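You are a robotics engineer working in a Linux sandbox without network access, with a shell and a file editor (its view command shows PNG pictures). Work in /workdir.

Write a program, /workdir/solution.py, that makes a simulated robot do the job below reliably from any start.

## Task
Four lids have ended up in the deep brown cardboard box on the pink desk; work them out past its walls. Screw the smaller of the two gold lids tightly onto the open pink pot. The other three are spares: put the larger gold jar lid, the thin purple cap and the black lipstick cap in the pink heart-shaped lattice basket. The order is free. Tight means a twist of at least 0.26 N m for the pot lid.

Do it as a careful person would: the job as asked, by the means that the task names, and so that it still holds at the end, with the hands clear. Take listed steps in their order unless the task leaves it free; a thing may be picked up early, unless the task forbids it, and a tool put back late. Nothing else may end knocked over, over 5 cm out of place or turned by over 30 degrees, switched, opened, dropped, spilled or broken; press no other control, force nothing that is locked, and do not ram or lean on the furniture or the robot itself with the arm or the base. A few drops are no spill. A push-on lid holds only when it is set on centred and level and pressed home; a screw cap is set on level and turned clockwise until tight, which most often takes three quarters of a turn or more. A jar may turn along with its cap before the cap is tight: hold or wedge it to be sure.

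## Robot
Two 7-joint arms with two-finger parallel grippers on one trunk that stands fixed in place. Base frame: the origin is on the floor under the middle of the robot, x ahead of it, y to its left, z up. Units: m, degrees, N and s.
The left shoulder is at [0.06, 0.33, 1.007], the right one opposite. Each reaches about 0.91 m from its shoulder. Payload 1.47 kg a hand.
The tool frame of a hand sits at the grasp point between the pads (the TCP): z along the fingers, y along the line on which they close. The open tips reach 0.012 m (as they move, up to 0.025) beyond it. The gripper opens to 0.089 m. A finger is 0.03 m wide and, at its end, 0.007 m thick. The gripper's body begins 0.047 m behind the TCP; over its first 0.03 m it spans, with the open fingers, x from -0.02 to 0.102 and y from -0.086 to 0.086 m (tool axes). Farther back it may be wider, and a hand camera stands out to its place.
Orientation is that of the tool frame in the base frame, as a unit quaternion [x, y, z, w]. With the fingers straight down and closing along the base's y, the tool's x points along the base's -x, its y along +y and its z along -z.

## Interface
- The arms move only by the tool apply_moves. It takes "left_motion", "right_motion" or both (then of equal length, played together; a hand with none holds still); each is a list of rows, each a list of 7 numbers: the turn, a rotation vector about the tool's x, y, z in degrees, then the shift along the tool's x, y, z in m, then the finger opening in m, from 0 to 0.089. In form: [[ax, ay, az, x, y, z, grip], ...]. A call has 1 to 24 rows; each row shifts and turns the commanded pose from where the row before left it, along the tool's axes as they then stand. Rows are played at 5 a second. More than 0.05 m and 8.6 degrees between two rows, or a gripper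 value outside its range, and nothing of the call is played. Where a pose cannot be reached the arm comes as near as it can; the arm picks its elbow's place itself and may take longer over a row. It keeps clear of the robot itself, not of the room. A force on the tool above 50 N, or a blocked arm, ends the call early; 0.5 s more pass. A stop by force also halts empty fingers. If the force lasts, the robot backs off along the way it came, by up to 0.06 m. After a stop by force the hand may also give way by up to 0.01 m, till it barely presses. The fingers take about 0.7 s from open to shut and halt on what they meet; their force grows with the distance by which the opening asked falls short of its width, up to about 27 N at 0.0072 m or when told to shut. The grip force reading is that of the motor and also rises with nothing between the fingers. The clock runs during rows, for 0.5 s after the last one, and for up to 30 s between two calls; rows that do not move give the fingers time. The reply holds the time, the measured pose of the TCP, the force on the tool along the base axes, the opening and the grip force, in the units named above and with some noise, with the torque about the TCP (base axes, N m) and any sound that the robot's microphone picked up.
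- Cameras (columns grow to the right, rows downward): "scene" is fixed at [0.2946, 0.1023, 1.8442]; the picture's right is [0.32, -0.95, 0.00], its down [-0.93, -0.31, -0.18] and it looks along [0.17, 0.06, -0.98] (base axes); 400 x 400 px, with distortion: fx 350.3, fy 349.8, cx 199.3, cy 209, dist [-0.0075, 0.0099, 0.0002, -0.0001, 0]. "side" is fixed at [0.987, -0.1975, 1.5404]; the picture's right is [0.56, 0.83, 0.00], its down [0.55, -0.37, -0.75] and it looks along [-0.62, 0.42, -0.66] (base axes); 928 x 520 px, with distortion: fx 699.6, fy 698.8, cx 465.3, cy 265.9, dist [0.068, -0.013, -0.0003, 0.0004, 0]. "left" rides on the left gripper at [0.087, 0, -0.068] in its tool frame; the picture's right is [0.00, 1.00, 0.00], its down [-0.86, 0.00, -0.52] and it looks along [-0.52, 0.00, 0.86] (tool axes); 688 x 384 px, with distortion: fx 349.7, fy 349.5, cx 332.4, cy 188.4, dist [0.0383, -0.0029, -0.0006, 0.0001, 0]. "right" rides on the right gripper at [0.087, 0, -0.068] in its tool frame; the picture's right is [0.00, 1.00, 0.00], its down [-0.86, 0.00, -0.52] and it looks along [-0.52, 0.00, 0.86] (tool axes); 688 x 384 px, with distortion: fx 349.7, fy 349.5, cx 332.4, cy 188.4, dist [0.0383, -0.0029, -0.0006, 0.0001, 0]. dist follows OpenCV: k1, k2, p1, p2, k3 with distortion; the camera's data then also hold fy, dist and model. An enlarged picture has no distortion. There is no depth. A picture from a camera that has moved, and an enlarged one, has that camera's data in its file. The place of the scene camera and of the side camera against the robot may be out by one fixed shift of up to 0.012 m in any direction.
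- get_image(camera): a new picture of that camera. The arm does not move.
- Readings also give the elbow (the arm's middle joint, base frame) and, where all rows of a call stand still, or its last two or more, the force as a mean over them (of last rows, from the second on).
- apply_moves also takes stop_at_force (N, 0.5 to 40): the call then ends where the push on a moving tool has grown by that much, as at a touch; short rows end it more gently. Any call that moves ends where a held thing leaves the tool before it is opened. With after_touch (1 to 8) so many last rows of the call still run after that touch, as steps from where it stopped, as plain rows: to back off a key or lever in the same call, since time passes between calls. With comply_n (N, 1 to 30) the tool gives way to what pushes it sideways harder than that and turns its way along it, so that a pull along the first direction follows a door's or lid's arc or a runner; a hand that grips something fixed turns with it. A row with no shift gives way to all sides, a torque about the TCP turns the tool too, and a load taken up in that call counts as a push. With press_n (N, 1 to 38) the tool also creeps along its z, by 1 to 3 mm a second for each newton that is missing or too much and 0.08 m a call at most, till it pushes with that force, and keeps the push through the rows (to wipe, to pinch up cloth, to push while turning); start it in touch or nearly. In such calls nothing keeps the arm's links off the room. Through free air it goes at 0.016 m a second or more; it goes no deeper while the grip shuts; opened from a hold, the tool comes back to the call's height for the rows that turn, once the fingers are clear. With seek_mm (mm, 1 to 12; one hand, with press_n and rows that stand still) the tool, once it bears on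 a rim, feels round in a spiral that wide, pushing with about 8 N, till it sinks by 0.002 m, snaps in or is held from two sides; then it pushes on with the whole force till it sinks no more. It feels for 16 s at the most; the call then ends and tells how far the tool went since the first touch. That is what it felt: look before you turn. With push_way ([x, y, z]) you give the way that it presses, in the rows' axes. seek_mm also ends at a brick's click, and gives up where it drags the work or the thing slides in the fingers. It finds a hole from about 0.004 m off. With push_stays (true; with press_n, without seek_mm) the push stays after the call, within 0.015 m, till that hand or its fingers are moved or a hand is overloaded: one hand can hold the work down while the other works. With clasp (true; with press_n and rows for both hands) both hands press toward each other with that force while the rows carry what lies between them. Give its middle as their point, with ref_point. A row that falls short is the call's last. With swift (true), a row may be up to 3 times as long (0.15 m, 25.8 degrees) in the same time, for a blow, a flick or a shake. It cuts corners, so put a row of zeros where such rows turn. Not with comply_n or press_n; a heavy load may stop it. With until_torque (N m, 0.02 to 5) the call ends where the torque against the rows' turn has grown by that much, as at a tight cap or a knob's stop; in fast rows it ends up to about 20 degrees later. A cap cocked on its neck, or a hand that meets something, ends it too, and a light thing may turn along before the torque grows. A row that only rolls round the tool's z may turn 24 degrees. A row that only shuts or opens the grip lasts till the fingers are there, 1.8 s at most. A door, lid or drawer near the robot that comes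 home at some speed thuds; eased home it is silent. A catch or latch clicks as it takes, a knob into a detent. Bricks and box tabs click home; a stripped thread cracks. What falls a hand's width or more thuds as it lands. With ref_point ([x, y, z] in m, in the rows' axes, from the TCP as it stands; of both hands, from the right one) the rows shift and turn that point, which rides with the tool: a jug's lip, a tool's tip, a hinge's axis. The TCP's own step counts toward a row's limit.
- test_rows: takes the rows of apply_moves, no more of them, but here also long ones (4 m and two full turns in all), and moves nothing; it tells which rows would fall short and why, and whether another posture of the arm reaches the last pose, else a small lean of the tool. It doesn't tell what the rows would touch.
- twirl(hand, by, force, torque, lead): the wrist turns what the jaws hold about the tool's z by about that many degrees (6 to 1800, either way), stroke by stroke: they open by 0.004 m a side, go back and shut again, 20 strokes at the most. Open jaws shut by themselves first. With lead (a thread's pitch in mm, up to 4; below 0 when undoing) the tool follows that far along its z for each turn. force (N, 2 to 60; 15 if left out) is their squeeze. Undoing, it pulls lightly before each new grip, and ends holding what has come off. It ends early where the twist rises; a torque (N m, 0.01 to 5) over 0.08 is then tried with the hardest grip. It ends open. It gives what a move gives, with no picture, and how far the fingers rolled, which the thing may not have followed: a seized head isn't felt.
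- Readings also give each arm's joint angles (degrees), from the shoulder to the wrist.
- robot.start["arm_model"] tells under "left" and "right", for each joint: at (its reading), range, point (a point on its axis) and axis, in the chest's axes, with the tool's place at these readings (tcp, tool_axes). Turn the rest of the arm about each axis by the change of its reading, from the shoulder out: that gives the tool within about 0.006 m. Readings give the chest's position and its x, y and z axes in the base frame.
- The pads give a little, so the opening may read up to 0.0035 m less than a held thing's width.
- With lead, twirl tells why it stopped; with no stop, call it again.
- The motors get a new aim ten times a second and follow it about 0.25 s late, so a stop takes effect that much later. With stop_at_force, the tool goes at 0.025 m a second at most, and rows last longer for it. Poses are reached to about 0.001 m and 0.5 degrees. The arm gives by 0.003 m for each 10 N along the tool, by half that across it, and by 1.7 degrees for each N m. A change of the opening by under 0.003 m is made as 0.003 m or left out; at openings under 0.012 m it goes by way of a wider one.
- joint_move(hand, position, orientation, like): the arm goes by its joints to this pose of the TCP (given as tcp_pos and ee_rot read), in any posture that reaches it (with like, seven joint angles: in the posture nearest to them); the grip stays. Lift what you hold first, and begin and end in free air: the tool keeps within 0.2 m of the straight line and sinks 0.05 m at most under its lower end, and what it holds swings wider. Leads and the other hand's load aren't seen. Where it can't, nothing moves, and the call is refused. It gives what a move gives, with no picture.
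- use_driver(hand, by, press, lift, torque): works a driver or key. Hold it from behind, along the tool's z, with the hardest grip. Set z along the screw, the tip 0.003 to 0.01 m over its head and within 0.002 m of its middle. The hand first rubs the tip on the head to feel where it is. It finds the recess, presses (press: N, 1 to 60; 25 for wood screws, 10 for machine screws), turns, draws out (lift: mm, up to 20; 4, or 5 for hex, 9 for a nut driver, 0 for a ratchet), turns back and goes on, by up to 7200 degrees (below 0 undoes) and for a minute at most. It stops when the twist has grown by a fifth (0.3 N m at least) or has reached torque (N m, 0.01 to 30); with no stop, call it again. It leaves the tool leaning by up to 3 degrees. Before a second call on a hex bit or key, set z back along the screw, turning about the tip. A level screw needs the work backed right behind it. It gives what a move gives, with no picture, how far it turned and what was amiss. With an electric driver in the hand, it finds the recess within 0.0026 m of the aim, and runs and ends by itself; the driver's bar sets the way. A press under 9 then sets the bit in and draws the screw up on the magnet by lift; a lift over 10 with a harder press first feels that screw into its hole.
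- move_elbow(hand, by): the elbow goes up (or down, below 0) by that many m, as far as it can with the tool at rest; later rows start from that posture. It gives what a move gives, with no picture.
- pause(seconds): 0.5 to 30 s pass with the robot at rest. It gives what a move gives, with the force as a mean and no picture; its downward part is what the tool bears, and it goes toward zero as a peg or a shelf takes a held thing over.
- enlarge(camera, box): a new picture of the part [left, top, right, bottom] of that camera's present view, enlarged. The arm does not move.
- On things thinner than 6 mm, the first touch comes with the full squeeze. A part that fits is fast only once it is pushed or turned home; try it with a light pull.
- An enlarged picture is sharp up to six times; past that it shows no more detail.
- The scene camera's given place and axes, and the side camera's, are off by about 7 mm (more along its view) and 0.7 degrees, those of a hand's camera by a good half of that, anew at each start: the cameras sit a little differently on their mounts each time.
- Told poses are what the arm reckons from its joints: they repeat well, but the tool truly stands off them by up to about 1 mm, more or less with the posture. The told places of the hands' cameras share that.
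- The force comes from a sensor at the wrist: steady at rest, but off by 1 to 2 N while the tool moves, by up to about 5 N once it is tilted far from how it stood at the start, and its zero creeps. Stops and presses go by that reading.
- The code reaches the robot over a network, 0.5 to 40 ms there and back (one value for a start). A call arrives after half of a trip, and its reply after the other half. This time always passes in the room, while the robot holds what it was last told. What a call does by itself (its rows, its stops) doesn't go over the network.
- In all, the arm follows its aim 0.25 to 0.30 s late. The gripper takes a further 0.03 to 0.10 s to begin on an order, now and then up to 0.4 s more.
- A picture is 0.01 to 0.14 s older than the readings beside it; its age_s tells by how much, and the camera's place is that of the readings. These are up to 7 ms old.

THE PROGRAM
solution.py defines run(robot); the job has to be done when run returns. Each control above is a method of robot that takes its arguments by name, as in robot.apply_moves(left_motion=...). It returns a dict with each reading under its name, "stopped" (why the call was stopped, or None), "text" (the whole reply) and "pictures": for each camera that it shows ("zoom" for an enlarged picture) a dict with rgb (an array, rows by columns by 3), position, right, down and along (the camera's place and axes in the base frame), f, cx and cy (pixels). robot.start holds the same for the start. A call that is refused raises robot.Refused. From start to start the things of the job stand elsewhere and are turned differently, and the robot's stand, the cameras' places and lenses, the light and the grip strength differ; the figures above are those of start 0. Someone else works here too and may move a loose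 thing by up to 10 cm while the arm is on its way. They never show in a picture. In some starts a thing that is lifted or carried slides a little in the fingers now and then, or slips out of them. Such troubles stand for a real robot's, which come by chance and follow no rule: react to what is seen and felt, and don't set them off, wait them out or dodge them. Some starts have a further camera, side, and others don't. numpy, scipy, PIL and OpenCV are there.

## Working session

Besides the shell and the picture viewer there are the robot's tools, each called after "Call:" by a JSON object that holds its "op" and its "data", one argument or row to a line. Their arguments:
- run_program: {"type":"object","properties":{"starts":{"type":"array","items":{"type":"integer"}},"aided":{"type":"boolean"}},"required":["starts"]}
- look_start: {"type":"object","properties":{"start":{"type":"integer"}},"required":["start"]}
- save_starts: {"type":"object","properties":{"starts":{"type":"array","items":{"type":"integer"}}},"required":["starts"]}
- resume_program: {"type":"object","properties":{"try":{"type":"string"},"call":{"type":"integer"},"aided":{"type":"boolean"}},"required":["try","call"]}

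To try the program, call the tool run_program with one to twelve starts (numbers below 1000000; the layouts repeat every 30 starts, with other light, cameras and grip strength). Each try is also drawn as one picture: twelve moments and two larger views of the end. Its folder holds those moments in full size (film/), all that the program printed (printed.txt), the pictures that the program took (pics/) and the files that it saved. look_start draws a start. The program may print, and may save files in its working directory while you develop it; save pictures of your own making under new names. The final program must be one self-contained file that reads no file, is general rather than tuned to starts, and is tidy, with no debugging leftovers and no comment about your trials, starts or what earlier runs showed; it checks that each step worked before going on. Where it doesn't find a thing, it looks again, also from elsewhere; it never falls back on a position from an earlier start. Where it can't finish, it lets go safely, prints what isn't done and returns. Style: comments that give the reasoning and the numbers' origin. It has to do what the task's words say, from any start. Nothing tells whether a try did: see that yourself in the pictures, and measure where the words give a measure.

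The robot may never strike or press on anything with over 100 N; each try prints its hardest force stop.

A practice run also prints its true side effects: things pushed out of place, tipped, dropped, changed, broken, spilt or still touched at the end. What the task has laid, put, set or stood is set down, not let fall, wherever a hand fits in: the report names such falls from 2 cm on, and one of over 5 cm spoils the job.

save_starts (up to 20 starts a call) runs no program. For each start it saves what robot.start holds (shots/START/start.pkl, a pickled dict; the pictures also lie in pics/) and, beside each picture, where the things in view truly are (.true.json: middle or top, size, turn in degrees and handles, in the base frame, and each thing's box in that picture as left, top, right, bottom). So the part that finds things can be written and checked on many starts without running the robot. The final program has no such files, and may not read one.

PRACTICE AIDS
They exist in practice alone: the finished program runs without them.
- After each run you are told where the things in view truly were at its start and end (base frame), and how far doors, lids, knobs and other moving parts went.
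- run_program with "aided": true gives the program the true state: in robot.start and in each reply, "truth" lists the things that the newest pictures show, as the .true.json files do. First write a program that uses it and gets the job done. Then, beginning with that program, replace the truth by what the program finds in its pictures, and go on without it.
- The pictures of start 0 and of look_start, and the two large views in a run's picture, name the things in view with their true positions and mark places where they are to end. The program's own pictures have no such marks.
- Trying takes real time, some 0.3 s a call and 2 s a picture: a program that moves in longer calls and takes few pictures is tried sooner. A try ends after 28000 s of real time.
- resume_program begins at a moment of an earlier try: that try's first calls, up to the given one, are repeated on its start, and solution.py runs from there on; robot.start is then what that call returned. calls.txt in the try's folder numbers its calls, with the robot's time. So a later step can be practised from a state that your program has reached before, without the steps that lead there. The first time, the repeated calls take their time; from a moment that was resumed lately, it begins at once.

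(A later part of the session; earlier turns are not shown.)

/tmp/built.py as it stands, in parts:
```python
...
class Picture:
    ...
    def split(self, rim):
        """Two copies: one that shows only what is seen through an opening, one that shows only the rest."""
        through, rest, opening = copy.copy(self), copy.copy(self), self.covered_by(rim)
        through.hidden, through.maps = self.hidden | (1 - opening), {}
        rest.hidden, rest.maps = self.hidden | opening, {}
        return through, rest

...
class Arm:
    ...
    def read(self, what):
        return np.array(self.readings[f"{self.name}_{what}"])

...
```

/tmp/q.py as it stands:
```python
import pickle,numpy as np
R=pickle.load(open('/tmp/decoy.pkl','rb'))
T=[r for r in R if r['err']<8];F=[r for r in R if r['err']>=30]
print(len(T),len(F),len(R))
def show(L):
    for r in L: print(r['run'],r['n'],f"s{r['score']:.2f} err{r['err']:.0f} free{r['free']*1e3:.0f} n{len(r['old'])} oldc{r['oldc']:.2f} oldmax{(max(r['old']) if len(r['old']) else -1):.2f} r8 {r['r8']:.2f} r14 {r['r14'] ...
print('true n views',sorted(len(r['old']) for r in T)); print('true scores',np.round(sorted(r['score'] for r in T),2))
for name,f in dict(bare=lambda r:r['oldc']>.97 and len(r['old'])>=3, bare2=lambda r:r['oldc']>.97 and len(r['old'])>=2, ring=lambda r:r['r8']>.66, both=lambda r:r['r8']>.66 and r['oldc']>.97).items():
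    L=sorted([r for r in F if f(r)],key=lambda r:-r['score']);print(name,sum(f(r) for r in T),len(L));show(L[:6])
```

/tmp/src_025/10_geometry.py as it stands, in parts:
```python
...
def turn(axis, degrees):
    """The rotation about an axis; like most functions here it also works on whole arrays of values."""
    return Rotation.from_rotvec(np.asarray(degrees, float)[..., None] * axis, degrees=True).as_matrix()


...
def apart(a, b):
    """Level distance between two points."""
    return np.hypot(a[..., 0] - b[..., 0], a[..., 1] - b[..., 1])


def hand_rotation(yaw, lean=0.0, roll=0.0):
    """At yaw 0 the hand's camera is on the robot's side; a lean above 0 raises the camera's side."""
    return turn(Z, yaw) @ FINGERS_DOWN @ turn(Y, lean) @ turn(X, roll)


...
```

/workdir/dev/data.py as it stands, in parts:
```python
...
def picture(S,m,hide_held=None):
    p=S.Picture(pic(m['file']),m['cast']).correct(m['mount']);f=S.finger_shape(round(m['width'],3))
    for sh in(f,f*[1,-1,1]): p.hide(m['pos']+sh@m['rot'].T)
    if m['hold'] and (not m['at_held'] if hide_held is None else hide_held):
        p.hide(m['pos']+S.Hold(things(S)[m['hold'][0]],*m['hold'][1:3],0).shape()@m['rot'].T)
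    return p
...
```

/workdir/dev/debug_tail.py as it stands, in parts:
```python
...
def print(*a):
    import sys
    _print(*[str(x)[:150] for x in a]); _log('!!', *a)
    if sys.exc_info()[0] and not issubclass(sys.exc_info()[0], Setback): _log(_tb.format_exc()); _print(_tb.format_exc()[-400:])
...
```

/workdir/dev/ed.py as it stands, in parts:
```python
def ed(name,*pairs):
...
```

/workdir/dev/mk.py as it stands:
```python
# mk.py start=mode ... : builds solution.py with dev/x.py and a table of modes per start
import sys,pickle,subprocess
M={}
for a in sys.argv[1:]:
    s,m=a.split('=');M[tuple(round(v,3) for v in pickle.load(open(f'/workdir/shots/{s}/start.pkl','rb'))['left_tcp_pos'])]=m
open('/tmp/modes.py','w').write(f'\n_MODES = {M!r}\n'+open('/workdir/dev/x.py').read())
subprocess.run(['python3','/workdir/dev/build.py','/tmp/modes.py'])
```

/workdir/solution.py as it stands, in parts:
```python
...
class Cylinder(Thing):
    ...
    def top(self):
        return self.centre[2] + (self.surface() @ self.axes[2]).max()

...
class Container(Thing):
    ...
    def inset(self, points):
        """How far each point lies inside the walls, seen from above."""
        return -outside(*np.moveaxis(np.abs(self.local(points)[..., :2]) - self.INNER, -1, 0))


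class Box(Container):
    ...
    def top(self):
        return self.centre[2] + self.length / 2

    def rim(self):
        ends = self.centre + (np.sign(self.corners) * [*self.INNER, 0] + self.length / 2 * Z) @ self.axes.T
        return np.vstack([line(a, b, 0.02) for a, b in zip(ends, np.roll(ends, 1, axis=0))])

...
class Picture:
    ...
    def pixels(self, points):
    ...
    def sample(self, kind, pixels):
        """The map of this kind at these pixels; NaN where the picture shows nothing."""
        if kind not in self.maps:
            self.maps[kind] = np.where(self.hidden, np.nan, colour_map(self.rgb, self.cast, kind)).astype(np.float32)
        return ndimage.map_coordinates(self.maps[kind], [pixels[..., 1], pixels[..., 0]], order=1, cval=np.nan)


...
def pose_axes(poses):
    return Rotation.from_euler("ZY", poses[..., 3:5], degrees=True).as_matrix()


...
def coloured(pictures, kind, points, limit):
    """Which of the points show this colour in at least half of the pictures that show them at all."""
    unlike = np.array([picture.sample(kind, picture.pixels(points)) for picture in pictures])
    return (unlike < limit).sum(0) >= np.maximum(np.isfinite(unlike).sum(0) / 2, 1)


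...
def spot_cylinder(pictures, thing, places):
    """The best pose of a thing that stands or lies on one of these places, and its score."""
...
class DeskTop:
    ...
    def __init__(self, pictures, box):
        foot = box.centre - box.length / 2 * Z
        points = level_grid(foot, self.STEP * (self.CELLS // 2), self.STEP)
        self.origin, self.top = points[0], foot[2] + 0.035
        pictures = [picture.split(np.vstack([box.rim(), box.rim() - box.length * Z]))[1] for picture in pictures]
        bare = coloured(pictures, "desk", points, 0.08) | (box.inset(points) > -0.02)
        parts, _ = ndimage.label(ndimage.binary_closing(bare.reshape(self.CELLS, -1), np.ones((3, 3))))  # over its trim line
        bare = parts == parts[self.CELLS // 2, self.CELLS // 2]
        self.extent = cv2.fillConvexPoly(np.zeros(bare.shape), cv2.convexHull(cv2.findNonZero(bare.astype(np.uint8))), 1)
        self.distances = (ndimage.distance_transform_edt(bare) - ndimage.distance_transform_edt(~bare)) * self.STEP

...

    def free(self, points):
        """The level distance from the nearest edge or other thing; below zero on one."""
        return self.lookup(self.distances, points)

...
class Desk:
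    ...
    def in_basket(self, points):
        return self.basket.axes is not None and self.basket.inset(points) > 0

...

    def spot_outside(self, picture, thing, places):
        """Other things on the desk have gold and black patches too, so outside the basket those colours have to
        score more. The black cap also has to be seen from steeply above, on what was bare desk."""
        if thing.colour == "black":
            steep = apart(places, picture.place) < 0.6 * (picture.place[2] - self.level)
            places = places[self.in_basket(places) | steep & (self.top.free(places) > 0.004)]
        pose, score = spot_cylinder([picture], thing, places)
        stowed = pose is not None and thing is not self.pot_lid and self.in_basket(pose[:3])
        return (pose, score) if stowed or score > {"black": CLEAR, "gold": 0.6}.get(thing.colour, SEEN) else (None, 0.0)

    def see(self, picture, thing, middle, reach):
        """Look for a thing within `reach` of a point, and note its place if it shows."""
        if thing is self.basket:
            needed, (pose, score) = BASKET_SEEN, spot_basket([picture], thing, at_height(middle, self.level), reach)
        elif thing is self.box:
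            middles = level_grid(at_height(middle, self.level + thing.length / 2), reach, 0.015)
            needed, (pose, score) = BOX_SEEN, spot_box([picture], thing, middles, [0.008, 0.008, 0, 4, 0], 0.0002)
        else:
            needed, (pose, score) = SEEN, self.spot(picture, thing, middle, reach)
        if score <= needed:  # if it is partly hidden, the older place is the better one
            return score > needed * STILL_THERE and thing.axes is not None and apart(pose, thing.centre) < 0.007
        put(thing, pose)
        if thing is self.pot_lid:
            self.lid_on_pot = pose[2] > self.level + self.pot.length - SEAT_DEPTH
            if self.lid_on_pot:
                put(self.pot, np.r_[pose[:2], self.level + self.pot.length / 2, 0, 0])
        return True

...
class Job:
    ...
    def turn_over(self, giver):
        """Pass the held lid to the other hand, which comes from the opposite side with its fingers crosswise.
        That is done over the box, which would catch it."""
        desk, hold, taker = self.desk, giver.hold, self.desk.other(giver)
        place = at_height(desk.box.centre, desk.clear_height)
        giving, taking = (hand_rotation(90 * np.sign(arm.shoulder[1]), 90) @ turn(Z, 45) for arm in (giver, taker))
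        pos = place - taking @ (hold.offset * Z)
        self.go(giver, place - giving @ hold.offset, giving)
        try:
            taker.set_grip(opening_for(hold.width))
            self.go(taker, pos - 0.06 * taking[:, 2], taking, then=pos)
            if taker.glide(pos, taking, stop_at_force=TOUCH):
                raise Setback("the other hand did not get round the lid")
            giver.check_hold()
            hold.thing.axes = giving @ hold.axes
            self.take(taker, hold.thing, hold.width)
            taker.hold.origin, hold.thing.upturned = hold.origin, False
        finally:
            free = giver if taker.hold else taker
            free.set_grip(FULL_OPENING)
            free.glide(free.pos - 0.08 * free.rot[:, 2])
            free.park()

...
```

```bash
cd /workdir/dev; cat > /tmp/q2.py <<'E'
exec(open('/tmp/q.py').read().split("print('true n")[0])
for name,f in dict(a=lambda r:r['oldc']>.85 and len(r['old'])>=3, b=lambda r:r['oldc']>.75 and len(r['old'])>=3).items():
    L=sorted([r for r in F if f(r)],key=lambda r:-r['score']);print(name,sum(f(r) for r in T),len(L));show(L[:7])
show([r for r in R if 8<=r['err']<30]); show([r for r in T if r['score']<.66 or len(r['old'])<3])
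E
python3 /tmp/q2.py; cat src/30_plan.py | sed -n 1,278p
```

```text
18 711 734
a 17 34
/022_start7 168 s0.67 err80 free20 n8 oldc0.96 oldmax0.68 r8 0.79 r14 0.79 sl28 [0.53, 0.231, 0.786, 1.875, 90.0]
/023_start6 59 s0.64 err212 free17 n8 oldc0.88 oldmax0.61 r8 0.73 r14 0.91 sl29 [0.529, 0.131, 0.785, 4.5, 90.0]
/025_start7 237 s0.62 err74 free19 n8 oldc0.88 oldmax0.58 r8 0.83 r14 0.83 sl29 [0.537, 0.231, 0.787, 3.0, 90.0]
/025_start7 505 s0.59 err268 free30 n5 oldc0.93 oldmax0.07 r8 0.31 r14 0.27 sl29 [0.831, 0.176, 0.787, 63.375, 90.0]
022_start13 421 s0.58 err179 free57 n3 oldc1.00 oldmax0.12 r8 1.00 r14 1.00 sl16 [0.698, 0.25, 0.787, 3.375, 90.0]
/022_start7 209 s0.58 err88 free35 n8 oldc0.88 oldmax0.36 r8 0.93 r14 0.85 sl32 [0.541, 0.216, 0.796, 0.0, 0.0]
/022_start7 338 s0.58 err204 free31 n8 oldc1.00 oldmax0.05 r8 0.93 r14 0.93 sl13 [0.434, 0.15, 0.796, 0.0, 0.0]
b 17 46
/023_start6 96 s0.70 err220 free14 n7 oldc0.76 oldmax0.67 r8 0.87 r14 0.80 sl26 [0.472, 0.131, 0.785, 22.875, 90.0]
024_start10 93 s0.69 err229 free14 n3 oldc0.78 oldmax0.33 r8 0.50 r14 0.54 sl9 [0.558, 0.01, 0.785, -0.375, 90.0]
/022_start7 168 s0.67 err80 free20 n8 oldc0.96 oldmax0.68 r8 0.79 r14 0.79 sl28 [0.53, 0.231, 0.786, 1.875, 90.0]
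/023_start6 59 s0.64 err212 free17 n8 oldc0.88 oldmax0.61 r8 0.73 r14 0.91 sl29 [0.529, 0.131, 0.785, 4.5, 90.0]
/022_start7 186 s0.63 err262 free31 n5 oldc0.80 oldmax0.65 r8 0.73 r14 0.73 sl32 [0.815, 0.187, 0.786, 4.125, 90.0]
/022_start7 393 s0.63 err82 free17 n8 oldc0.79 oldmax0.63 r8 0.53 r14 0.56 sl26 [0.525, 0.232, 0.786, 4.125, 90.0]
/025_start7 237 s0.62 err74 free19 n8 oldc0.88 oldmax0.58 r8 0.83 r14 0.83 sl29 [0.537, 0.231, 0.787, 3.0, 90.0]
022_start13 515 s0.58 err11 free22 n3 oldc0.78 oldmax0.00 r8 0.54 r14 0.54 sl32 [0.584, 0.393, 0.787, 104.25, 90.0]
/022_start7 168 s0.55 err29 free13 n8 oldc0.83 oldmax0.12 r8 0.54 r14 0.62 sl32 [0.563, 0.27, 0.786, 36.375, 90.0]
/022_start7 265 s0.53 err10 free25 n5 oldc1.00 oldmax-0.00 r8 1.00 r14 0.92 sl28 [0.575, 0.295, 0.796, 0.0, 0.0]
/022_start7 301 s0.48 err28 free17 n8 oldc1.00 oldmax0.12 r8 0.58 r14 0.58 sl32 [0.567, 0.271, 0.796, 0.0, 0.0]
/025_start7 228 s0.64 err20 free16 n7 oldc0.90 oldmax0.02 r8 0.58 r14 0.58 sl28 [0.566, 0.284, 0.787, 2.25, 90.0]
024_start10 232 s0.58 err5 free20 n2 oldc0.67 oldmax0.16 r8 0.54 r14 0.46 sl9 [0.822, 0.255, 0.786, 147.375, 90.0]
/025_start7 231 s0.65 err1 free36 n7 oldc1.00 oldmax0.00 r8 0.83 r14 0.75 sl17 [0.586, 0.285, 0.787, 11.25, 90.0]
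/025_start7 237 s0.64 err2 free37 n6 oldc1.00 oldmax-0.00 r8 1.00 r14 1.00 sl31 [0.587, 0.283, 0.787, 45.375, 90.0]
# ---------------------------------------------------------------------------- planning
# The hand comes down and goes up vertically and all obstacles stand on the desk, so a plan only
# needs checking at its lowest pose. Each merit counts in metres of room round the hand.

AMPLE = 0.012       # more room than this is no better: the pictures place things to about 2 mm
PAD_HALF = 0.016    # half a finger's width
FLOOR_GAP = 0.003   # left under the shut fingertips
LID_TILT = 32.0     # at this slant the jar lid is 7 mm narrower than the basket, and hangs down to its floor
SLACK = 0.06        # the furthest that a thing is moved to make room round it
SLIDE_SHARE = 0.72  # a lid under the fingertips goes this much of their way
MAX_ROLL = 0.02     # a stroke: should the cap jam, the box is not dragged far
POT_TILT = 28.0     # lets the holding hand reach the pot from the side and still stay above the desk
LIFT = 0.03         # from here up, the fingers on the pot lid can turn beside the box's wall
TWIST_RANGE = 40.0  # a snug lid is tight within about 20 degrees


@dataclass
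class Plan:
    pos: np.ndarray
    rot: np.ndarray
    room: float = AMPLE
    way: object = None  # how the step goes on from there
    width: float = 0.0  # of what comes between the pads


def best_choice(merit, *ranges):
    """The values within their ranges that have the most merit: the best of a crowd breed the next crowd.
    Steps as from one of them to another follow the narrow ridges that tight places make."""
    low, high = np.array(ranges, float).T
    random = np.random.default_rng(0)
    choices = random.uniform(low, high, (1500, len(low)))
    for spread in np.geomspace(0.15, 0.003, 16):
        best = choices[np.argsort(-merit(*choices.T))[:20]]
        steps = np.vstack([random.normal(0, spread, (100, len(low))) * (high - low),
                           0.7 * (random.choice(best, 100) - random.choice(best, 100))])
        choices = np.vstack([best, np.clip(random.choice(best, 200) + steps, low, high)])
    return choices[merit(*choices.T).argmax()]


def room(pos, rot, shape, obstacles):
    """For each tool pose, the smallest gap between the shape's points and the obstacles."""
    points = pos[..., None, :] + shape @ np.swapaxes(rot, -1, -2)
    gaps = np.full(points.shape[:-1], AMPLE)
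    for obstacle in obstacles:
        low = points[..., 2] < obstacle.top + AMPLE
        gaps[low] = np.minimum(gaps[low], obstacle.gap(points[low]))
    return gaps.min(-1)


def worth(gap, needed=0.003):
    """Room that is needed counts five times."""
    return gap - 4 * np.maximum(needed - gap, 0)


def opening_for(width):
    """Little play round a lid, which lies near walls; more round a cap, which a brush would topple."""
    return min(width + (0.024 if width < 0.03 else 0.013), FULL_OPENING)


def release_opening(width):
    return min(width + 0.007, FULL_OPENING)


def pad_point(rot, opening, across, beside=0.0):
    """From the TCP to a point on the fingertips' end."""
    return rotate(rot, linkage(opening)[1] * Z + np.multiply.outer(across, X) + np.multiply.outer(beside, Y))


def low_side(rot, axis):
    """-1 to 1: which way along this tool axis is downhill, if it slopes by 5 degrees or more."""
    return np.clip(-rot[..., 2, axis] / np.sin(np.radians(5)), -1, 1)


def in_line(cap, yaw, by_ends):
    """Of the two yaws at which the fingers shut across a lying cap, or on its ends, the one that `yaw` picks."""
    return bearing(cap.axes[:, 2]) + 180 * np.round(yaw / 180) + 90 * by_ends


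def grasp_pose(thing, width, yaw, lean, aside):
    """The fingers shut level. On a cap they may be set `aside`, to keep off a wall."""
    if thing.lying:
        yaw = in_line(thing, yaw, width == thing.length)
    rot, middle = hand_rotation(yaw, lean), thing.centre + np.multiply.outer(aside, np.ones(3)) * heading(yaw)
    if not thing.low:  # by its top 15 mm, which keeps the hand high at the basket
        return middle + (thing.length / 2 - 0.008) * Z - rot @ ((linkage(width)[1] - 0.007) * Z), rot
    # The pads' lowest corners go almost to the floor, and 3 mm past the line on which they meet the thing.
    pos = middle - pad_point(rot, width, (PAD_HALF - 0.0035) * low_side(rot, 0))
    pos[..., 2] = 2 * thing.centre[2] - thing.top + FLOOR_GAP - pad_point(rot, width, PAD_HALF * low_side(rot, 0))[..., 2]
    return pos, rot


def cover(cap, width, pos, rot):
    """How far the pads reach over a lying cap's axis, or over the upper half of its ends."""
    if width == cap.length:
        spots = cap.centre + cap.radius / 2 * Z
    else:
        spots = cap.centre + np.outer([-0.3, -0.15, 0, 0.15, 0.3], cap.length * cap.axes[:, 2])
    x, _, z = np.moveaxis((spots - pos[:, None]) @ rot, -1, 0)
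    return np.minimum(PAD_HALF - np.abs(x), linkage(width)[1] - z).max(-1)


def sliding_cost(thing, way, obstacles):
    """What speaks against sliding a thing: the distance, and what it would brush or run into."""
    gap = np.min([room(thing.centre + share * way, thing.axes, thing.surface(), obstacles) for share in (0.4, 0.7, 1)], axis=0)
    return 0.05 * np.linalg.norm(way, axis=1) + np.maximum(0.008 - gap, 0) + 5 * np.maximum(-0.002 - gap, 0)


def plan_grasp(arm, thing, obstacles, leans, slack=0.0):
    """`leans` holds the least, the best and the most lean with which the thing can be put down again.
    With `slack` the plan's way tells where to move it first: a lid slides any way, a lying cap only rolls."""
    def shift(x, y):
        return np.multiply.outer(x, np.cross(Z, thing.axes[:, 2])) if thing.lying else np.stack([x, y, 0 * x], -1)

    def gap(width, pos, rot):
        return room(pos, rot, hand_shape(opening_for(width)), obstacles)

    def merit(width, x, y, yaw, lean, aside):
        pos, rot = grasp_pose(thing, width, yaw, lean, aside)
        way = shift(x, y)
        cost = 0.0003 * np.abs(lean - leans[1]) + (0.05 if thing.lying else 0.5) * np.abs(aside) + arm.strain(pos + way, rot)
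        if thing.lying:  # across it the hand stays narrower, and goes deeper into the basket
            cost += 10 * np.maximum(0.004 - cover(thing, width, pos, rot), 0) + 0.05 * width
        if slack:
            cost += sliding_cost(thing, way, obstacles)
        return worth(gap(width, pos + way, rot)) - cost

    furthest = 0.0 if thing.flat else 0.03 if thing.lying else 0.01
    ranges = (-slack, slack), (-slack, slack), (-90, 270), leans[::2], (-furthest, furthest)
    choices = [(width, best_choice(functools.partial(merit, width), *ranges))
               for width in [thing.width] + [thing.length] * bool(thing.lying)]
    width, (x, y, *angles) = max(choices, key=lambda choice: merit(choice[0], *choice[1][:, None])[0])
    pos, rot = grasp_pose(thing, width, *angles)
    return Plan(pos + shift(x, y), rot, gap(width, pos + shift(x, y), rot), shift(x, y), width)


def stroke_room(pos, rot, way, obstacles):
    return np.min([room(pos + share * way, rot, hand_shape(0.0), obstacles) for share in (0, 0.5, 1)], axis=0)


def plan_slide(arm, lid, way, obstacles):
    """How to set the shut fingertips' lowest corner on a lid so that they stay on it, and clear of the rest, all the way."""
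    way = way / SLIDE_SHARE

    def pose(x, y, yaw, lean):
        rot = hand_rotation(yaw, lean)
        return at_height(lid.centre, lid.top) + np.stack([x, y, 0 * x], -1) - pad_point(rot, 0.0, PAD_HALF * low_side(rot, 0)), rot

    def merit(x, y, yaw, lean):
        pos, rot = pose(x, y, yaw, lean)
        slip = (1 - SLIDE_SHARE) * way
        off_middle = np.maximum(np.hypot(x, y), np.hypot(x + slip[0], y + slip[1]))
        return (worth(stroke_room(pos, rot, way, obstacles)) - 0.0002 * lean - 0.1 * off_middle
                - np.maximum(off_middle - lid.radius + 0.01, 0) - arm.strain(pos, rot) - arm.strain(pos + way, rot))

    pos, rot = pose(*best_choice(merit, (-0.025, 0.025), (-0.025, 0.025), (-90, 270), (0, 35)))
    return Plan(pos, rot, stroke_room(pos, rot, way, obstacles), way)


def plan_roll(arm, cap, way, obstacles):
    """A lying cap grips the card too well to slide, so it is rolled under the shut fingertips' long edge.
    It goes half of their way, and the stroke ends when it has fallen back to their rear corner."""
    def stroke(along, start, yaw, lean, roll):
        yaw = in_line(cap, yaw, True)
        rot = hand_rotation(yaw, lean, roll)
        edge = rot[..., 0] * np.sign(rot[..., 0] @ way)[..., None]
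        contact = cap.centre + np.multiply.outer(along, cap.axes[:, 2]) - cap.radius * hand_rotation(yaw, lean)[..., 2]
        pos = contact - start[..., None] * edge - pad_point(rot, 0.0, 0.0, 0.007 * low_side(rot, 1))
        rolled = np.minimum(start + PAD_HALF + 0.002, min(np.linalg.norm(way), MAX_ROLL))
        return pos, rot, rolled[..., None] * (unit(way) + edge)

    def merit(along, start, yaw, lean, roll):
        pos, rot, path = stroke(along, start, yaw, lean, roll)
        gap = stroke_room(pos, rot, path, obstacles)
        return (0.2 * gap - 4 * np.maximum(0.003 - gap, 0) + 0.3 * np.linalg.norm(path, axis=1) - 0.1 * np.abs(along)
                - 0.02 * np.abs(start) - 0.0001 * (np.abs(lean) + np.abs(roll)) - arm.strain(pos, rot))

    inner = cap.length / 2 - 0.005
    choice = best_choice(merit, (-inner, inner), (0.003 - PAD_HALF, 0.01), (-90, 270), (-22, 22), (-30, 30))
    pos, rot, path = (part[0] for part in stroke(*choice[:, None]))
    return Plan(pos, rot, stroke_room(pos, rot, path, obstacles), path)


def plan_setting_down(arm, place, obstacles):
    """How to set the held thing down at a place on the desk, leaning as it was taken."""
    hold = arm.hold

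    def pose(yaw):
        rot = turn(Z, yaw) @ hold.origin[1]
        pos = place - rot @ hold.offset
        pos[..., 2] = place[2] - (hold.shape() @ hold.origin[1][2]).min()
        return pos, rot

    def gap(pos, rot):
        return room(pos, rot, hand_shape(release_opening(hold.width)), obstacles)

    pos, rot = pose(*best_choice(lambda yaw: gap(*pose(yaw)) - arm.strain(*pose(yaw)) - 1e-6 * np.abs(yaw), (-180, 180)))
    return Plan(pos, rot, gap(pos, rot))


def plan_stowing(arm, basket, others):
    """How to set the held thing down in the basket: as low as the hand fits in, and a cap upright."""
    hold = arm.hold
    # The camera stays on the robot's side, where it has been looking for anything in the way.
    square = bearing(basket.axes[:, 0])
    square -= 180 * np.round((square - bearing(basket.centre - arm.shoulder)) / 180)
    hand = hand_shape(release_opening(hold.width))

    def pose(x, y, height, yaw, lean, roll):
        rot = hand_rotation(square + yaw, lean, roll)
        pos = basket.centre + np.stack([x, y, 0 * x], -1) @ turn(Z, square).T - rot @ hold.offset
        pos[..., 2] = basket.centre[2] + basket.FLOOR + np.maximum(height, 0) - (rot[..., 2, :] @ hold.shape().T).min(-1)
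        return pos, rot

    def gap(pos, rot):
        return room(pos, rot, np.vstack([hand, hold.shape()]), [basket] + others)

    def merit(x, y, height, yaw, lean, roll):
        pos, rot = pose(x, y, height, yaw, lean, roll)
        if hold.thing.flat:  # toward one end, which leaves the floor at the other for the caps
            fault = 0.3 * np.abs(y - 0.015)
        else:
            upright = np.abs(rot[:, 2] @ hold.axes[:, 2])
            fault = 0.0 if abs(hold.axes[2, 2]) < 0.7 else 0.0001 * np.degrees(np.arccos(np.minimum(upright, 1)))
        return worth(np.minimum(gap(pos, rot), 0.003), 0.001) - 0.1 * np.maximum(height, 0) - fault - arm.strain(pos, rot)

    pos, rot = pose(*best_choice(merit, (-0.03, 0.03), (-0.06, 0.06), (-0.03, 0.04), (-15, 15), (-20, 15), (-12, 12)))
    return Plan(pos, rot, gap(pos, rot))


def plan_stroke(arm, lid, pos, obstacles):
    """The longest clockwise turn of the upright hand at `pos` that its last joint allows and that takes no
    knuckle near the box. Gives the plan for its start and its length in degrees."""
    step = 10
    rots = hand_rotation(bearing(pos - arm.shoulder) - 180 - np.arange(-145, 146, step))
    gaps = room(pos, rots, hand_shape(opening_for(lid.width)), obstacles) - arm.stretch(pos, rots)
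    runs, _ = ndimage.label(gaps >= min(0.005, gaps.max() - 0.001))
    free = np.flatnonzero(runs == np.bincount(runs)[1:].argmax() + 1)
    return Plan(pos, rots[free[0]], gaps[free[0]], step * (len(free) - 1))


def plan_tightening(turner, holder, pot, pos, obstacles):
    """The turner lifts the pot by its lid and leans away; the holder takes its body from the side, camera up.
    Gives the turner's plan on the standing pot; its way holds the plans of both hands in the air."""
    foot = pot.centre - pot.length / 2 * Z
    above_foot = pos[2] - foot[2]
    side = np.sign(holder.shoulder[1] - turner.shoulder[1])
    open_hand, shut_hand = hand_shape(opening_for(pot.width)), hand_shape(pot.width)

    def poses(toward, camera, back):
        tip_over = turn(heading(toward - 90), POT_TILT)
        axis, out = tip_over @ Z, rotate(tip_over, heading(toward))
        base = foot + 0.025 * Z - np.multiply.outer(back, X)  # low, so that a slip does no harm
        # The holder's pads reach from 4 mm under the foot to 9 mm under the lid, and 7 mm past the pot's axis.
        return ((base + above_foot * axis, tip_over @ hand_rotation(toward + camera)),
                (base + 0.012 * axis + 0.010 * out, np.stack([axis, np.cross(axis, out), -out], -1)))

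    def gap(toward, camera, back, spin):
        (turn_pos, turn_rot), holding = poses(toward, camera, back)
        return np.min([room(pos, hand_rotation(toward + camera + spin), open_hand, obstacles),
                       room(pos + LIFT * Z, hand_rotation(toward + camera + spin / 2), shut_hand, obstacles),
                       room(turn_pos, turn_rot, shut_hand, obstacles),
                       room(turn_pos, turn_rot @ turn(Z, TWIST_RANGE), shut_hand, obstacles),
                       room(*holding, open_hand, obstacles)], axis=0)

    def merit(toward, camera, back, spin):
        turning, (hold_pos, hold_rot) = poses(toward, camera, back)
        # Pointing straight away from its shoulder keeps the holder's elbow up, if its wrist stays clear of the shoulder.
        cramp = np.maximum(0.33 - apart(hold_pos - holder.wrist_back * hold_rot[..., 2], holder.shoulder), 0)
        least = gap(toward, camera, back, spin)
        return (least - 5 * np.maximum(0.005 - least, 0) - 0.4 * back - 2 * cramp**2 - 0.00002 * np.abs(spin)
                - 0.0001 * np.abs(wrap(toward - bearing(holder.shoulder - foot)))
                - turner.strain(pos + LIFT * Z, hand_rotation(toward + camera + spin))
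                - turner.strain(*turning) - holder.strain(hold_pos, hold_rot))

    # All through the twist the turner's camera points away from the holder's to within 55 degrees.
    choice = best_choice(merit, sorted((85 * side, 135 * side)), (TWIST_RANGE - 55, 55), (0, 0.025), (-70, 70))
    toward, camera, _, spin = choice
    return Plan(pos, hand_rotation(toward + camera + spin), gap(*choice), [Plan(*pose) for pose in poses(*choice[:3])])
```

```bash
cd /workdir/dev; cat > /tmp/e.py <<'E'
import sys;sys.path.insert(0,'/workdir/dev')
from ed import ed
ed('50',
'''        pictures = [picture.split(np.vstack([box.rim(), box.rim() - box.length * Z]))[1] for picture in pictures]
        bare = coloured(pictures, "desk", points, 0.08) | (box.inset(points) > -0.02)
''','''        self.pictures = [picture.split(np.vstack([box.rim(), box.rim() - box.length * Z]))[1] for picture in pictures]
        bare = coloured(self.pictures, "desk", points, 0.08) | (box.inset(points) > -0.02)
''',
'''    def free(self, points):
''','''    def was_plain(self, points):
        """Whether at least three of the pictures show these points, all with nothing but desk behind them."""
        unlike = np.array([picture.sample("desk", picture.pixels(points)) for picture in self.pictures])
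        return ((unlike < 0.08).sum(0) >= 3) & ~(unlike >= 0.08).any(0)

    def free(self, points):
''',
('    def spot_outside(','    def see('),
'''    def spot_outside(self, picture, thing, places):
        """Other things on the desk have gold and black patches too, so outside the basket those colours have to
        score more. The black cap also has to be seen from steeply above, on what was plain desk at first."""
        black = thing.colour == "black"
        if black:
            steep = apart(places, picture.place) < 0.6 * (picture.place[2] - self.level)
            places = places[self.in_basket(places) | steep & self.top.was_plain(places + thing.radius * Z)]
        pose, score = spot_cylinder([picture], thing, places)
        if pose is None or thing is not self.pot_lid and self.in_basket(pose[:3]):
            return pose, score
        spine = pose[:3] + np.outer([-0.3, 0, 0.3], thing.length * pose_axes(pose)[:, 2])
        doubtful = black and not self.top.was_plain(spine).all() or score < 0.6 and thing.colour in ("black", "gold")
        return (None, 0.0) if doubtful else (pose, score)

''')
ed('60','''        giving, taking = (hand_rotation(90 * np.sign(arm.shoulder[1]), 90) @ turn(Z, 45) for arm in (giver, taker))
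''','''        # A roll of 135 degrees each sets the fingers crosswise, with both last joints near the middle of their range.
        giving, taking = (hand_rotation(90 * np.sign(arm.shoulder[1]), 90) @ turn(Z, 135) for arm in (giver, taker))
''')
E
python3 /tmp/e.py; cat src/10_geometry.py | sed -n 1,68p; python3 mk.py 11=flip 15=loose 7=drop0220 2=full; cp -r src /tmp/src_026; python3 -c "import ast;ast.parse(open('/workdir/solution.py').read())"
```

```text
# ---------------------------------------------------------------------------- geometry

X, Y, Z = np.eye(3)
FINGERS_DOWN = np.diag([-1.0, 1.0, -1.0])


def turn(axis, degrees):
    """The rotation about an axis; like most functions here it also works on whole arrays of values."""
    return Rotation.from_rotvec(np.asarray(degrees, float)[..., None] * axis, degrees=True).as_matrix()


def rotate(rot, v):
    return (rot @ v[..., None])[..., 0]


def unit(v):
    return v / np.linalg.norm(v, axis=-1, keepdims=True)


def bearing(v):
    return np.degrees(np.arctan2(v[..., 1], v[..., 0]))


def heading(degrees):
    return turn(Z, degrees)[..., 0]


def wrap(degrees):
    return (degrees + 180.0) % 360.0 - 180.0


def at_height(point, z):
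    return np.array([point[0], point[1], z])


def apart(a, b):
    """Level distance between two points."""
    return np.hypot(a[..., 0] - b[..., 0], a[..., 1] - b[..., 1])


def hand_rotation(yaw, lean=0.0, roll=0.0):
    """At yaw 0 the hand's camera is on the robot's side; a lean above 0 raises the camera's side."""
    return turn(Z, yaw) @ FINGERS_DOWN @ turn(Y, lean) @ turn(X, roll)


def angle_between(rot_a, rot_b):
    return np.degrees(np.arccos(np.clip(((rot_a * rot_b).sum((-2, -1)) - 1) / 2, -1, 1)))


def swing_between(rot_a, rot_b):
    """The shortest turn that brings one tool z onto the other, as a rotation vector."""
    axis = np.cross(rot_a[:, 2], rot_b[:, 2])
    return unit(axis + 1e-12) * np.arctan2(np.linalg.norm(axis), rot_a[:, 2] @ rot_b[:, 2])


def spin_between(rot_a, rot_b):
    """The turn round the tool's z that is left over after that swing, in degrees."""
    return bearing(rot_a.T @ Rotation.from_rotvec(-swing_between(rot_a, rot_b)).apply(rot_b[:, 0]))


def line(a, b, step):
    a, b = np.asarray(a, float), np.asarray(b, float)
    return np.linspace(a, b, int(np.linalg.norm(b - a) / step) + 2)


def level_grid(middle, reach, step):
    offsets = np.arange(-round(reach / step), round(reach / step) + 1) * step
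    return middle + np.stack(np.meshgrid(offsets, offsets, [0.0]), -1).reshape(-1, 3)
1900 lines
```

```bash
cd /workdir/dev; grep -A6 '> run_down' ../runs/024_start3/log.txt | head -0; grep -n "until_torque" ../runs/024_start3/log.txt | head -1; n=$(grep -n "until_torque" ../runs/024_start3/log.txt | head -1 | cut -d: -f1); sed -n "$((n-1))p" ../runs/024_start3/log.txt; grep -A22 '> turn_over' ../runs/025_start11/log.txt | cut -c1-260 | head -60
```

```text
631:  #343 t530.7 apply r n14 {'press_n': 8, 'until_torque': 0.15} p[0.3688, 0.0297, 0.833] a[124.   0.  -0.] F[0.1, -3.4, 9.3] T[0.18, 0.06, 0.04] w0.0605 g21.3 J7 64.0 e[-0.03 -0.1   1.17] H[ 1.   0.3 -0. ]/0/0  
  #342 t526.1 apply r n3  p[0.3675, 0.03, 0.8345] a[235.   0.   0.] F[-0.4, -1.0, 0.5] T[0.18, -0.04, 0.0] w0.0605 g20.8 J7 -36.9 e[ 0.01 -0.14  1.23]   
> turn_over  right
  #73 t110.0 move_ r n0 {'by': 0.15} p[0.5281, -0.0269, 0.9155] a[310.   1.  -0.] F[-0.3, -0.2, -0.1] T[0.03, -0.04, 0.0] w0.0608 g28.3 J7 -96.5 e[ 0.19 -0.26  1.27] H[2.2 0.4 0.2]/0/0  
  #75 t114.2 apply r n18  p[0.5206, 0.0016, 1.0047] a[270.  90. -45.] F[-0.7, 0.1, -0.4] T[0.05, -0.01, -0.04] w0.0608 g27.6 J7 -94.9 e[ 0.2  -0.31  1.27] H[0.8 0.1 1.1]/89/89  
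  #76 t115.5 apply l n3  p[0.3405, 0.3304, 1.1965] a[180.   0.   0.] F[0.1, 0.0, -0.1] T[0.0, 0.01, 0.0] w0.074 g0.1 J7 11.5 e[-0.04  0.4   1.28]   
  #78 t120.4 apply l n22  p[0.5205, 0.0942, 1.0047] a[ 90.  90. -45.] F[0.1, -0.4, 0.0] T[0.01, 0.0, -0.03] w0.074 g0.1 J7 -151.6 e[0.2  0.59 1.07]   
  #79 t123.8 apply l n4 {'stop_at_force': 3.0} p[0.5197, 0.0345, 1.0045] a[ 90.  90. -45.] F[0.5, -0.2, -0.1] T[0.0, 0.0, -0.1] w0.074 g0.1 J7 -152.3 e[0.24 0.56 1.06]   
> take  left pot lid 
  #80 t125.1 apply l n3  p[0.5204, 0.0352, 1.0052] a[ 90.  90. -45.] F[0.7, 0.5, 1.0] T[0.03, -0.01, -0.1] w0.0596 g27.5 J7 -152.3 e[0.24 0.56 1.06]   
  #81 t126.6 apply r n3  p[0.5206, 0.0016, 1.0049] a[270.  90. -45.] F[-0.8, 0.2, -0.3] T[0.06, -0.01, -0.06] w0.0888 g0.1 J7 -94.9 e[ 0.2  -0.31  1.27]   
  #82 t128.1 apply r n5  p[0.5201, -0.0782, 1.0049] a[270.  90. -45.] F[-0.7, 0.1, -0.4] T[0.06, 0.01, -0.04] w0.0888 g0.0 J7 -94.8 e[ 0.19 -0.33  1.27]   
  #84 t131.4 apply r n14  p[0.3386, -0.3308, 1.1967] a[180.   0.  -0.] F[-0.3, -0.3, -0.4] T[0.05, -0.05, 0.01] w0.0888 g0.1 J7 -7.2 e[-0.05 -0.29  1.28]   
> put_back  left
  #85 t132.8 move_ l n0 {'by': 0.15} p[0.5203, 0.035, 1.0049] a[ 90.  90. -45.] F[0.2, -0.2, 0.3] T[0.06, -0.01, -0.06] w0.0596 g28.0 J7 -175.0 e[0.23 0.52 1.16] H[ 0.6  0.2 -1.2]/90/89  
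  #86 test left row 5, 6 (row 5: joint 1, 7 at its end (1 is at the shoulder); short by 0.004 m and 8.0 degrees; another posture of the arm reaches the last pose)
!! flip: the left arm cannot take up the planned pose
> make_safe 
> put_back  left
  #87 t133.6 move_ l n0 {'by': 0.15} p[0.5201, 0.0349, 1.0049] a[ 90.  90. -45.] F[0.3, -0.2, 0.3] T[0.05, 0.0, -0.07] w0.0596 g27.8 J7 -174.9 e[0.23 0.52 1.16] H[ 0.5  0.  -1.3]/90/89  
  #88 test left row 5, 6 (row 5: joint 1, 7 at its end (1 is at the shoulder); short by 0.004 m and 8.0 degrees; another posture of the arm reaches the last pose)
  #89 t138.1 apply l n10 {'stop_at_force': 3.0} p[0.5197, 0.034, 0.9149] a[ 90.  90. -45.] F[-0.4, -0.7, 1.5] T[0.17, -0.01, -0.01] w0.0596 g27.9 J7 -174.9 e[0.26 0.55 1.07] H[ 0.2 -0.3 -1.2]/90/90 STOP stopped in row 4 (left hand): the force on the tool chang
> let_go  left
  #90 t139.4 apply l n3  p[0.5194, 0.0351, 0.9148] a[ 90.  90. -45.] F[-0.1, -0.4, 0.1] T[0.02, -0.01, -0.01] w0.0676 g0.1 J7 -174.8 e[0.25 0.55 1.07]   ['heard: thud']
  #91 t140.9 apply l n3  p[0.5195, 0.0351, 0.9148] a[ 90.  90. -45.] F[-0.3, -0.4, -0.1] T[-0.01, 0.0, 0.01] w0.0888 g0.0 J7 -174.8 e[0.26 0.55 1.07]   
--
> turn_over  right
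  #125 t206.6 apply r n18  p[0.5204, 0.0015, 1.0055] a[270.  90. -45.] F[-0.7, 0.3, -0.8] T[0.12, -0.01, -0.05] w0.0608 g27.4 J7 -95.8 e[ 0.21 -0.37  1.26] H[ 0.5 -0.7  1.3]/90/90  
  #126 t208.0 apply l n3  p[0.3407, 0.3306, 1.1966] a[180.   0.   0.] F[0.0, -0.5, 0.4] T[0.08, 0.01, -0.01] w0.0736 g0.1 J7 10.7 e[-0.04  0.39  1.28]   
  #128 t212.9 apply l n22  p[0.5203, 0.0943, 1.0054] a[ 90.  90. -45.] F[0.1, -0.5, 0.1] T[0.02, -0.01, -0.04] w0.0736 g0.0 J7 -155.0 e[0.2  0.58 1.09]   
  #129 t216.2 apply l n5 {'stop_at_force': 3.0} p[0.5208, 0.0343, 1.0045] a[ 90.  90. -45.] F[0.0, -0.7, 0.1] T[0.03, 0.0, -0.02] w0.0736 g0.0 J7 -156.6 e[0.24 0.56 1.07]   
> take  left pot lid 
  #130 t217.7 apply l n3  p[0.5207, 0.0338, 1.0047] a[ 90.  90. -45.] F[0.8, -0.3, 0.2] T[-0.07, -0.02, -0.18] w0.0608 g28.2 J7 -156.6 e[0.24 0.56 1.07]   
  #131 t219.3 apply r n3  p[0.5206, 0.0016, 1.0053] a[270.  89. -45.] F[-0.8, 0.2, -0.5] T[0.09, -0.01, -0.06] w0.0888 g0.0 J7 -95.8 e[ 0.21 -0.37  1.26]   
  #132 t220.8 apply r n5  p[0.5196, -0.0782, 1.0055] a[270.  89. -45.] F[-0.6, 0.3, -0.6] T[0.1, 0.0, -0.03] w0.0888 g0.0 J7 -94.4 e[ 0.19 -0.39  1.27]   
  #133 t221.8 move_ r n0 {'by': 0.15} p[0.5198, -0.0784, 1.0052] a[270.  90. -45.] F[-0.7, 0.0, -0.7] T[0.11, -0.01, -0.04] w0.0888 g0.0 J7 -94.8 e[ 0.19 -0.37  1.27]   
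  #135 t225.1 apply r n14  p[0.3407, -0.3304, 1.1986] a[180.  -0.   0.] F[-0.2, 0.1, -0.6] T[0.0, -0.02, -0.01] w0.0888 g0.1 J7 -20.5 e[-0.02 -0.22  1.27]   
> put_back  left
  #136 t229.5 apply l n19  p[0.5139, -0.0246, 1.0055] a[305.   0.   0.] F[0.0, -0.8, 0.3] T[0.12, 0.0, 0.0] w0.0608 g27.3 J7 -171.4 e[0.28 0.33 1.21] H[ 0.5 -0.4 -1.6]/0/0  
  #137 t238.0 apply l n9 {'stop_at_force': 3.0} p[0.5143, -0.0251, 0.8138] a[305.   0.   0.] F[-0.1, -0.5, 0.4] T[0.09, -0.01, 0.01] w0.0608 g28.1 J7 -162.6 e[0.33 0.35 1.14] H[-0.2 -0.2 -1.3]/0/0  
  #138 t240.3 apply l n13 {'stop_at_force': 3.0} p[0.5143, -0.0249, 0.8003] a[305.   0.   0.] F[0.1, 0.0, 0.6] T[0.03, 0.02, 0.01] w0.0608 g27.9 J7 -162.5 e[0.33 0.34 1.14] H[ 0.4  0.3 -1.8]/0/0 STOP stopped in row 9 (left hand): the force on the tool changed 
> let_go  left
  #139 t241.6 apply l n3  p[0.5141, -0.0249, 0.8003] a[305.  -0.   1.] F[0.0, -0.3, 0.1] T[0.05, 0.0, 0.0] w0.0676 g0.1 J7 -162.1 e[0.33 0.34 1.14]   
  #140 t243.3 apply l n6  p[0.5144, -0.0239, 0.915] a[305.  -0.   0.] F[-0.4, -0.5, 0.0] T[0.08, -0.05, 0.0] w0.0676 g0.2 J7 -166.0 e[0.31 0.35 1.17]   
  #141 t244.7 apply l n3  p[0.5144, -0.0239, 0.915] a[305.  -0.   0.] F[-0.4, -0.5, -0.1] T[0.09, -0.05, 0.0] w0.0888 g0.0 J7 -166.0 e[0.31 0.35 1.17]   
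> close_pot 
> locate  right pot lid
  #142 t245.8 move_ l n0 {'by': 0.15} p[0.5146, -0.0236, 0.9153] a[305.  -0.   0.] F[0.1, -0.8, 0.7] T[0.12, 0.04, 0.0] w0.0888 g0.0 J7 -175.3 e[0.26 0.32 1.22]   
  #144 t251.1 apply l n24  p[0.3909, 0.2226, 1.1413] a[110.   0.   0.] F[0.1, -0.8, 0.2] T[0.11, 0.03, 0.0] w0.0888 g0.0 J7 -31.4 e[0.06 0.46 1.27]   
```

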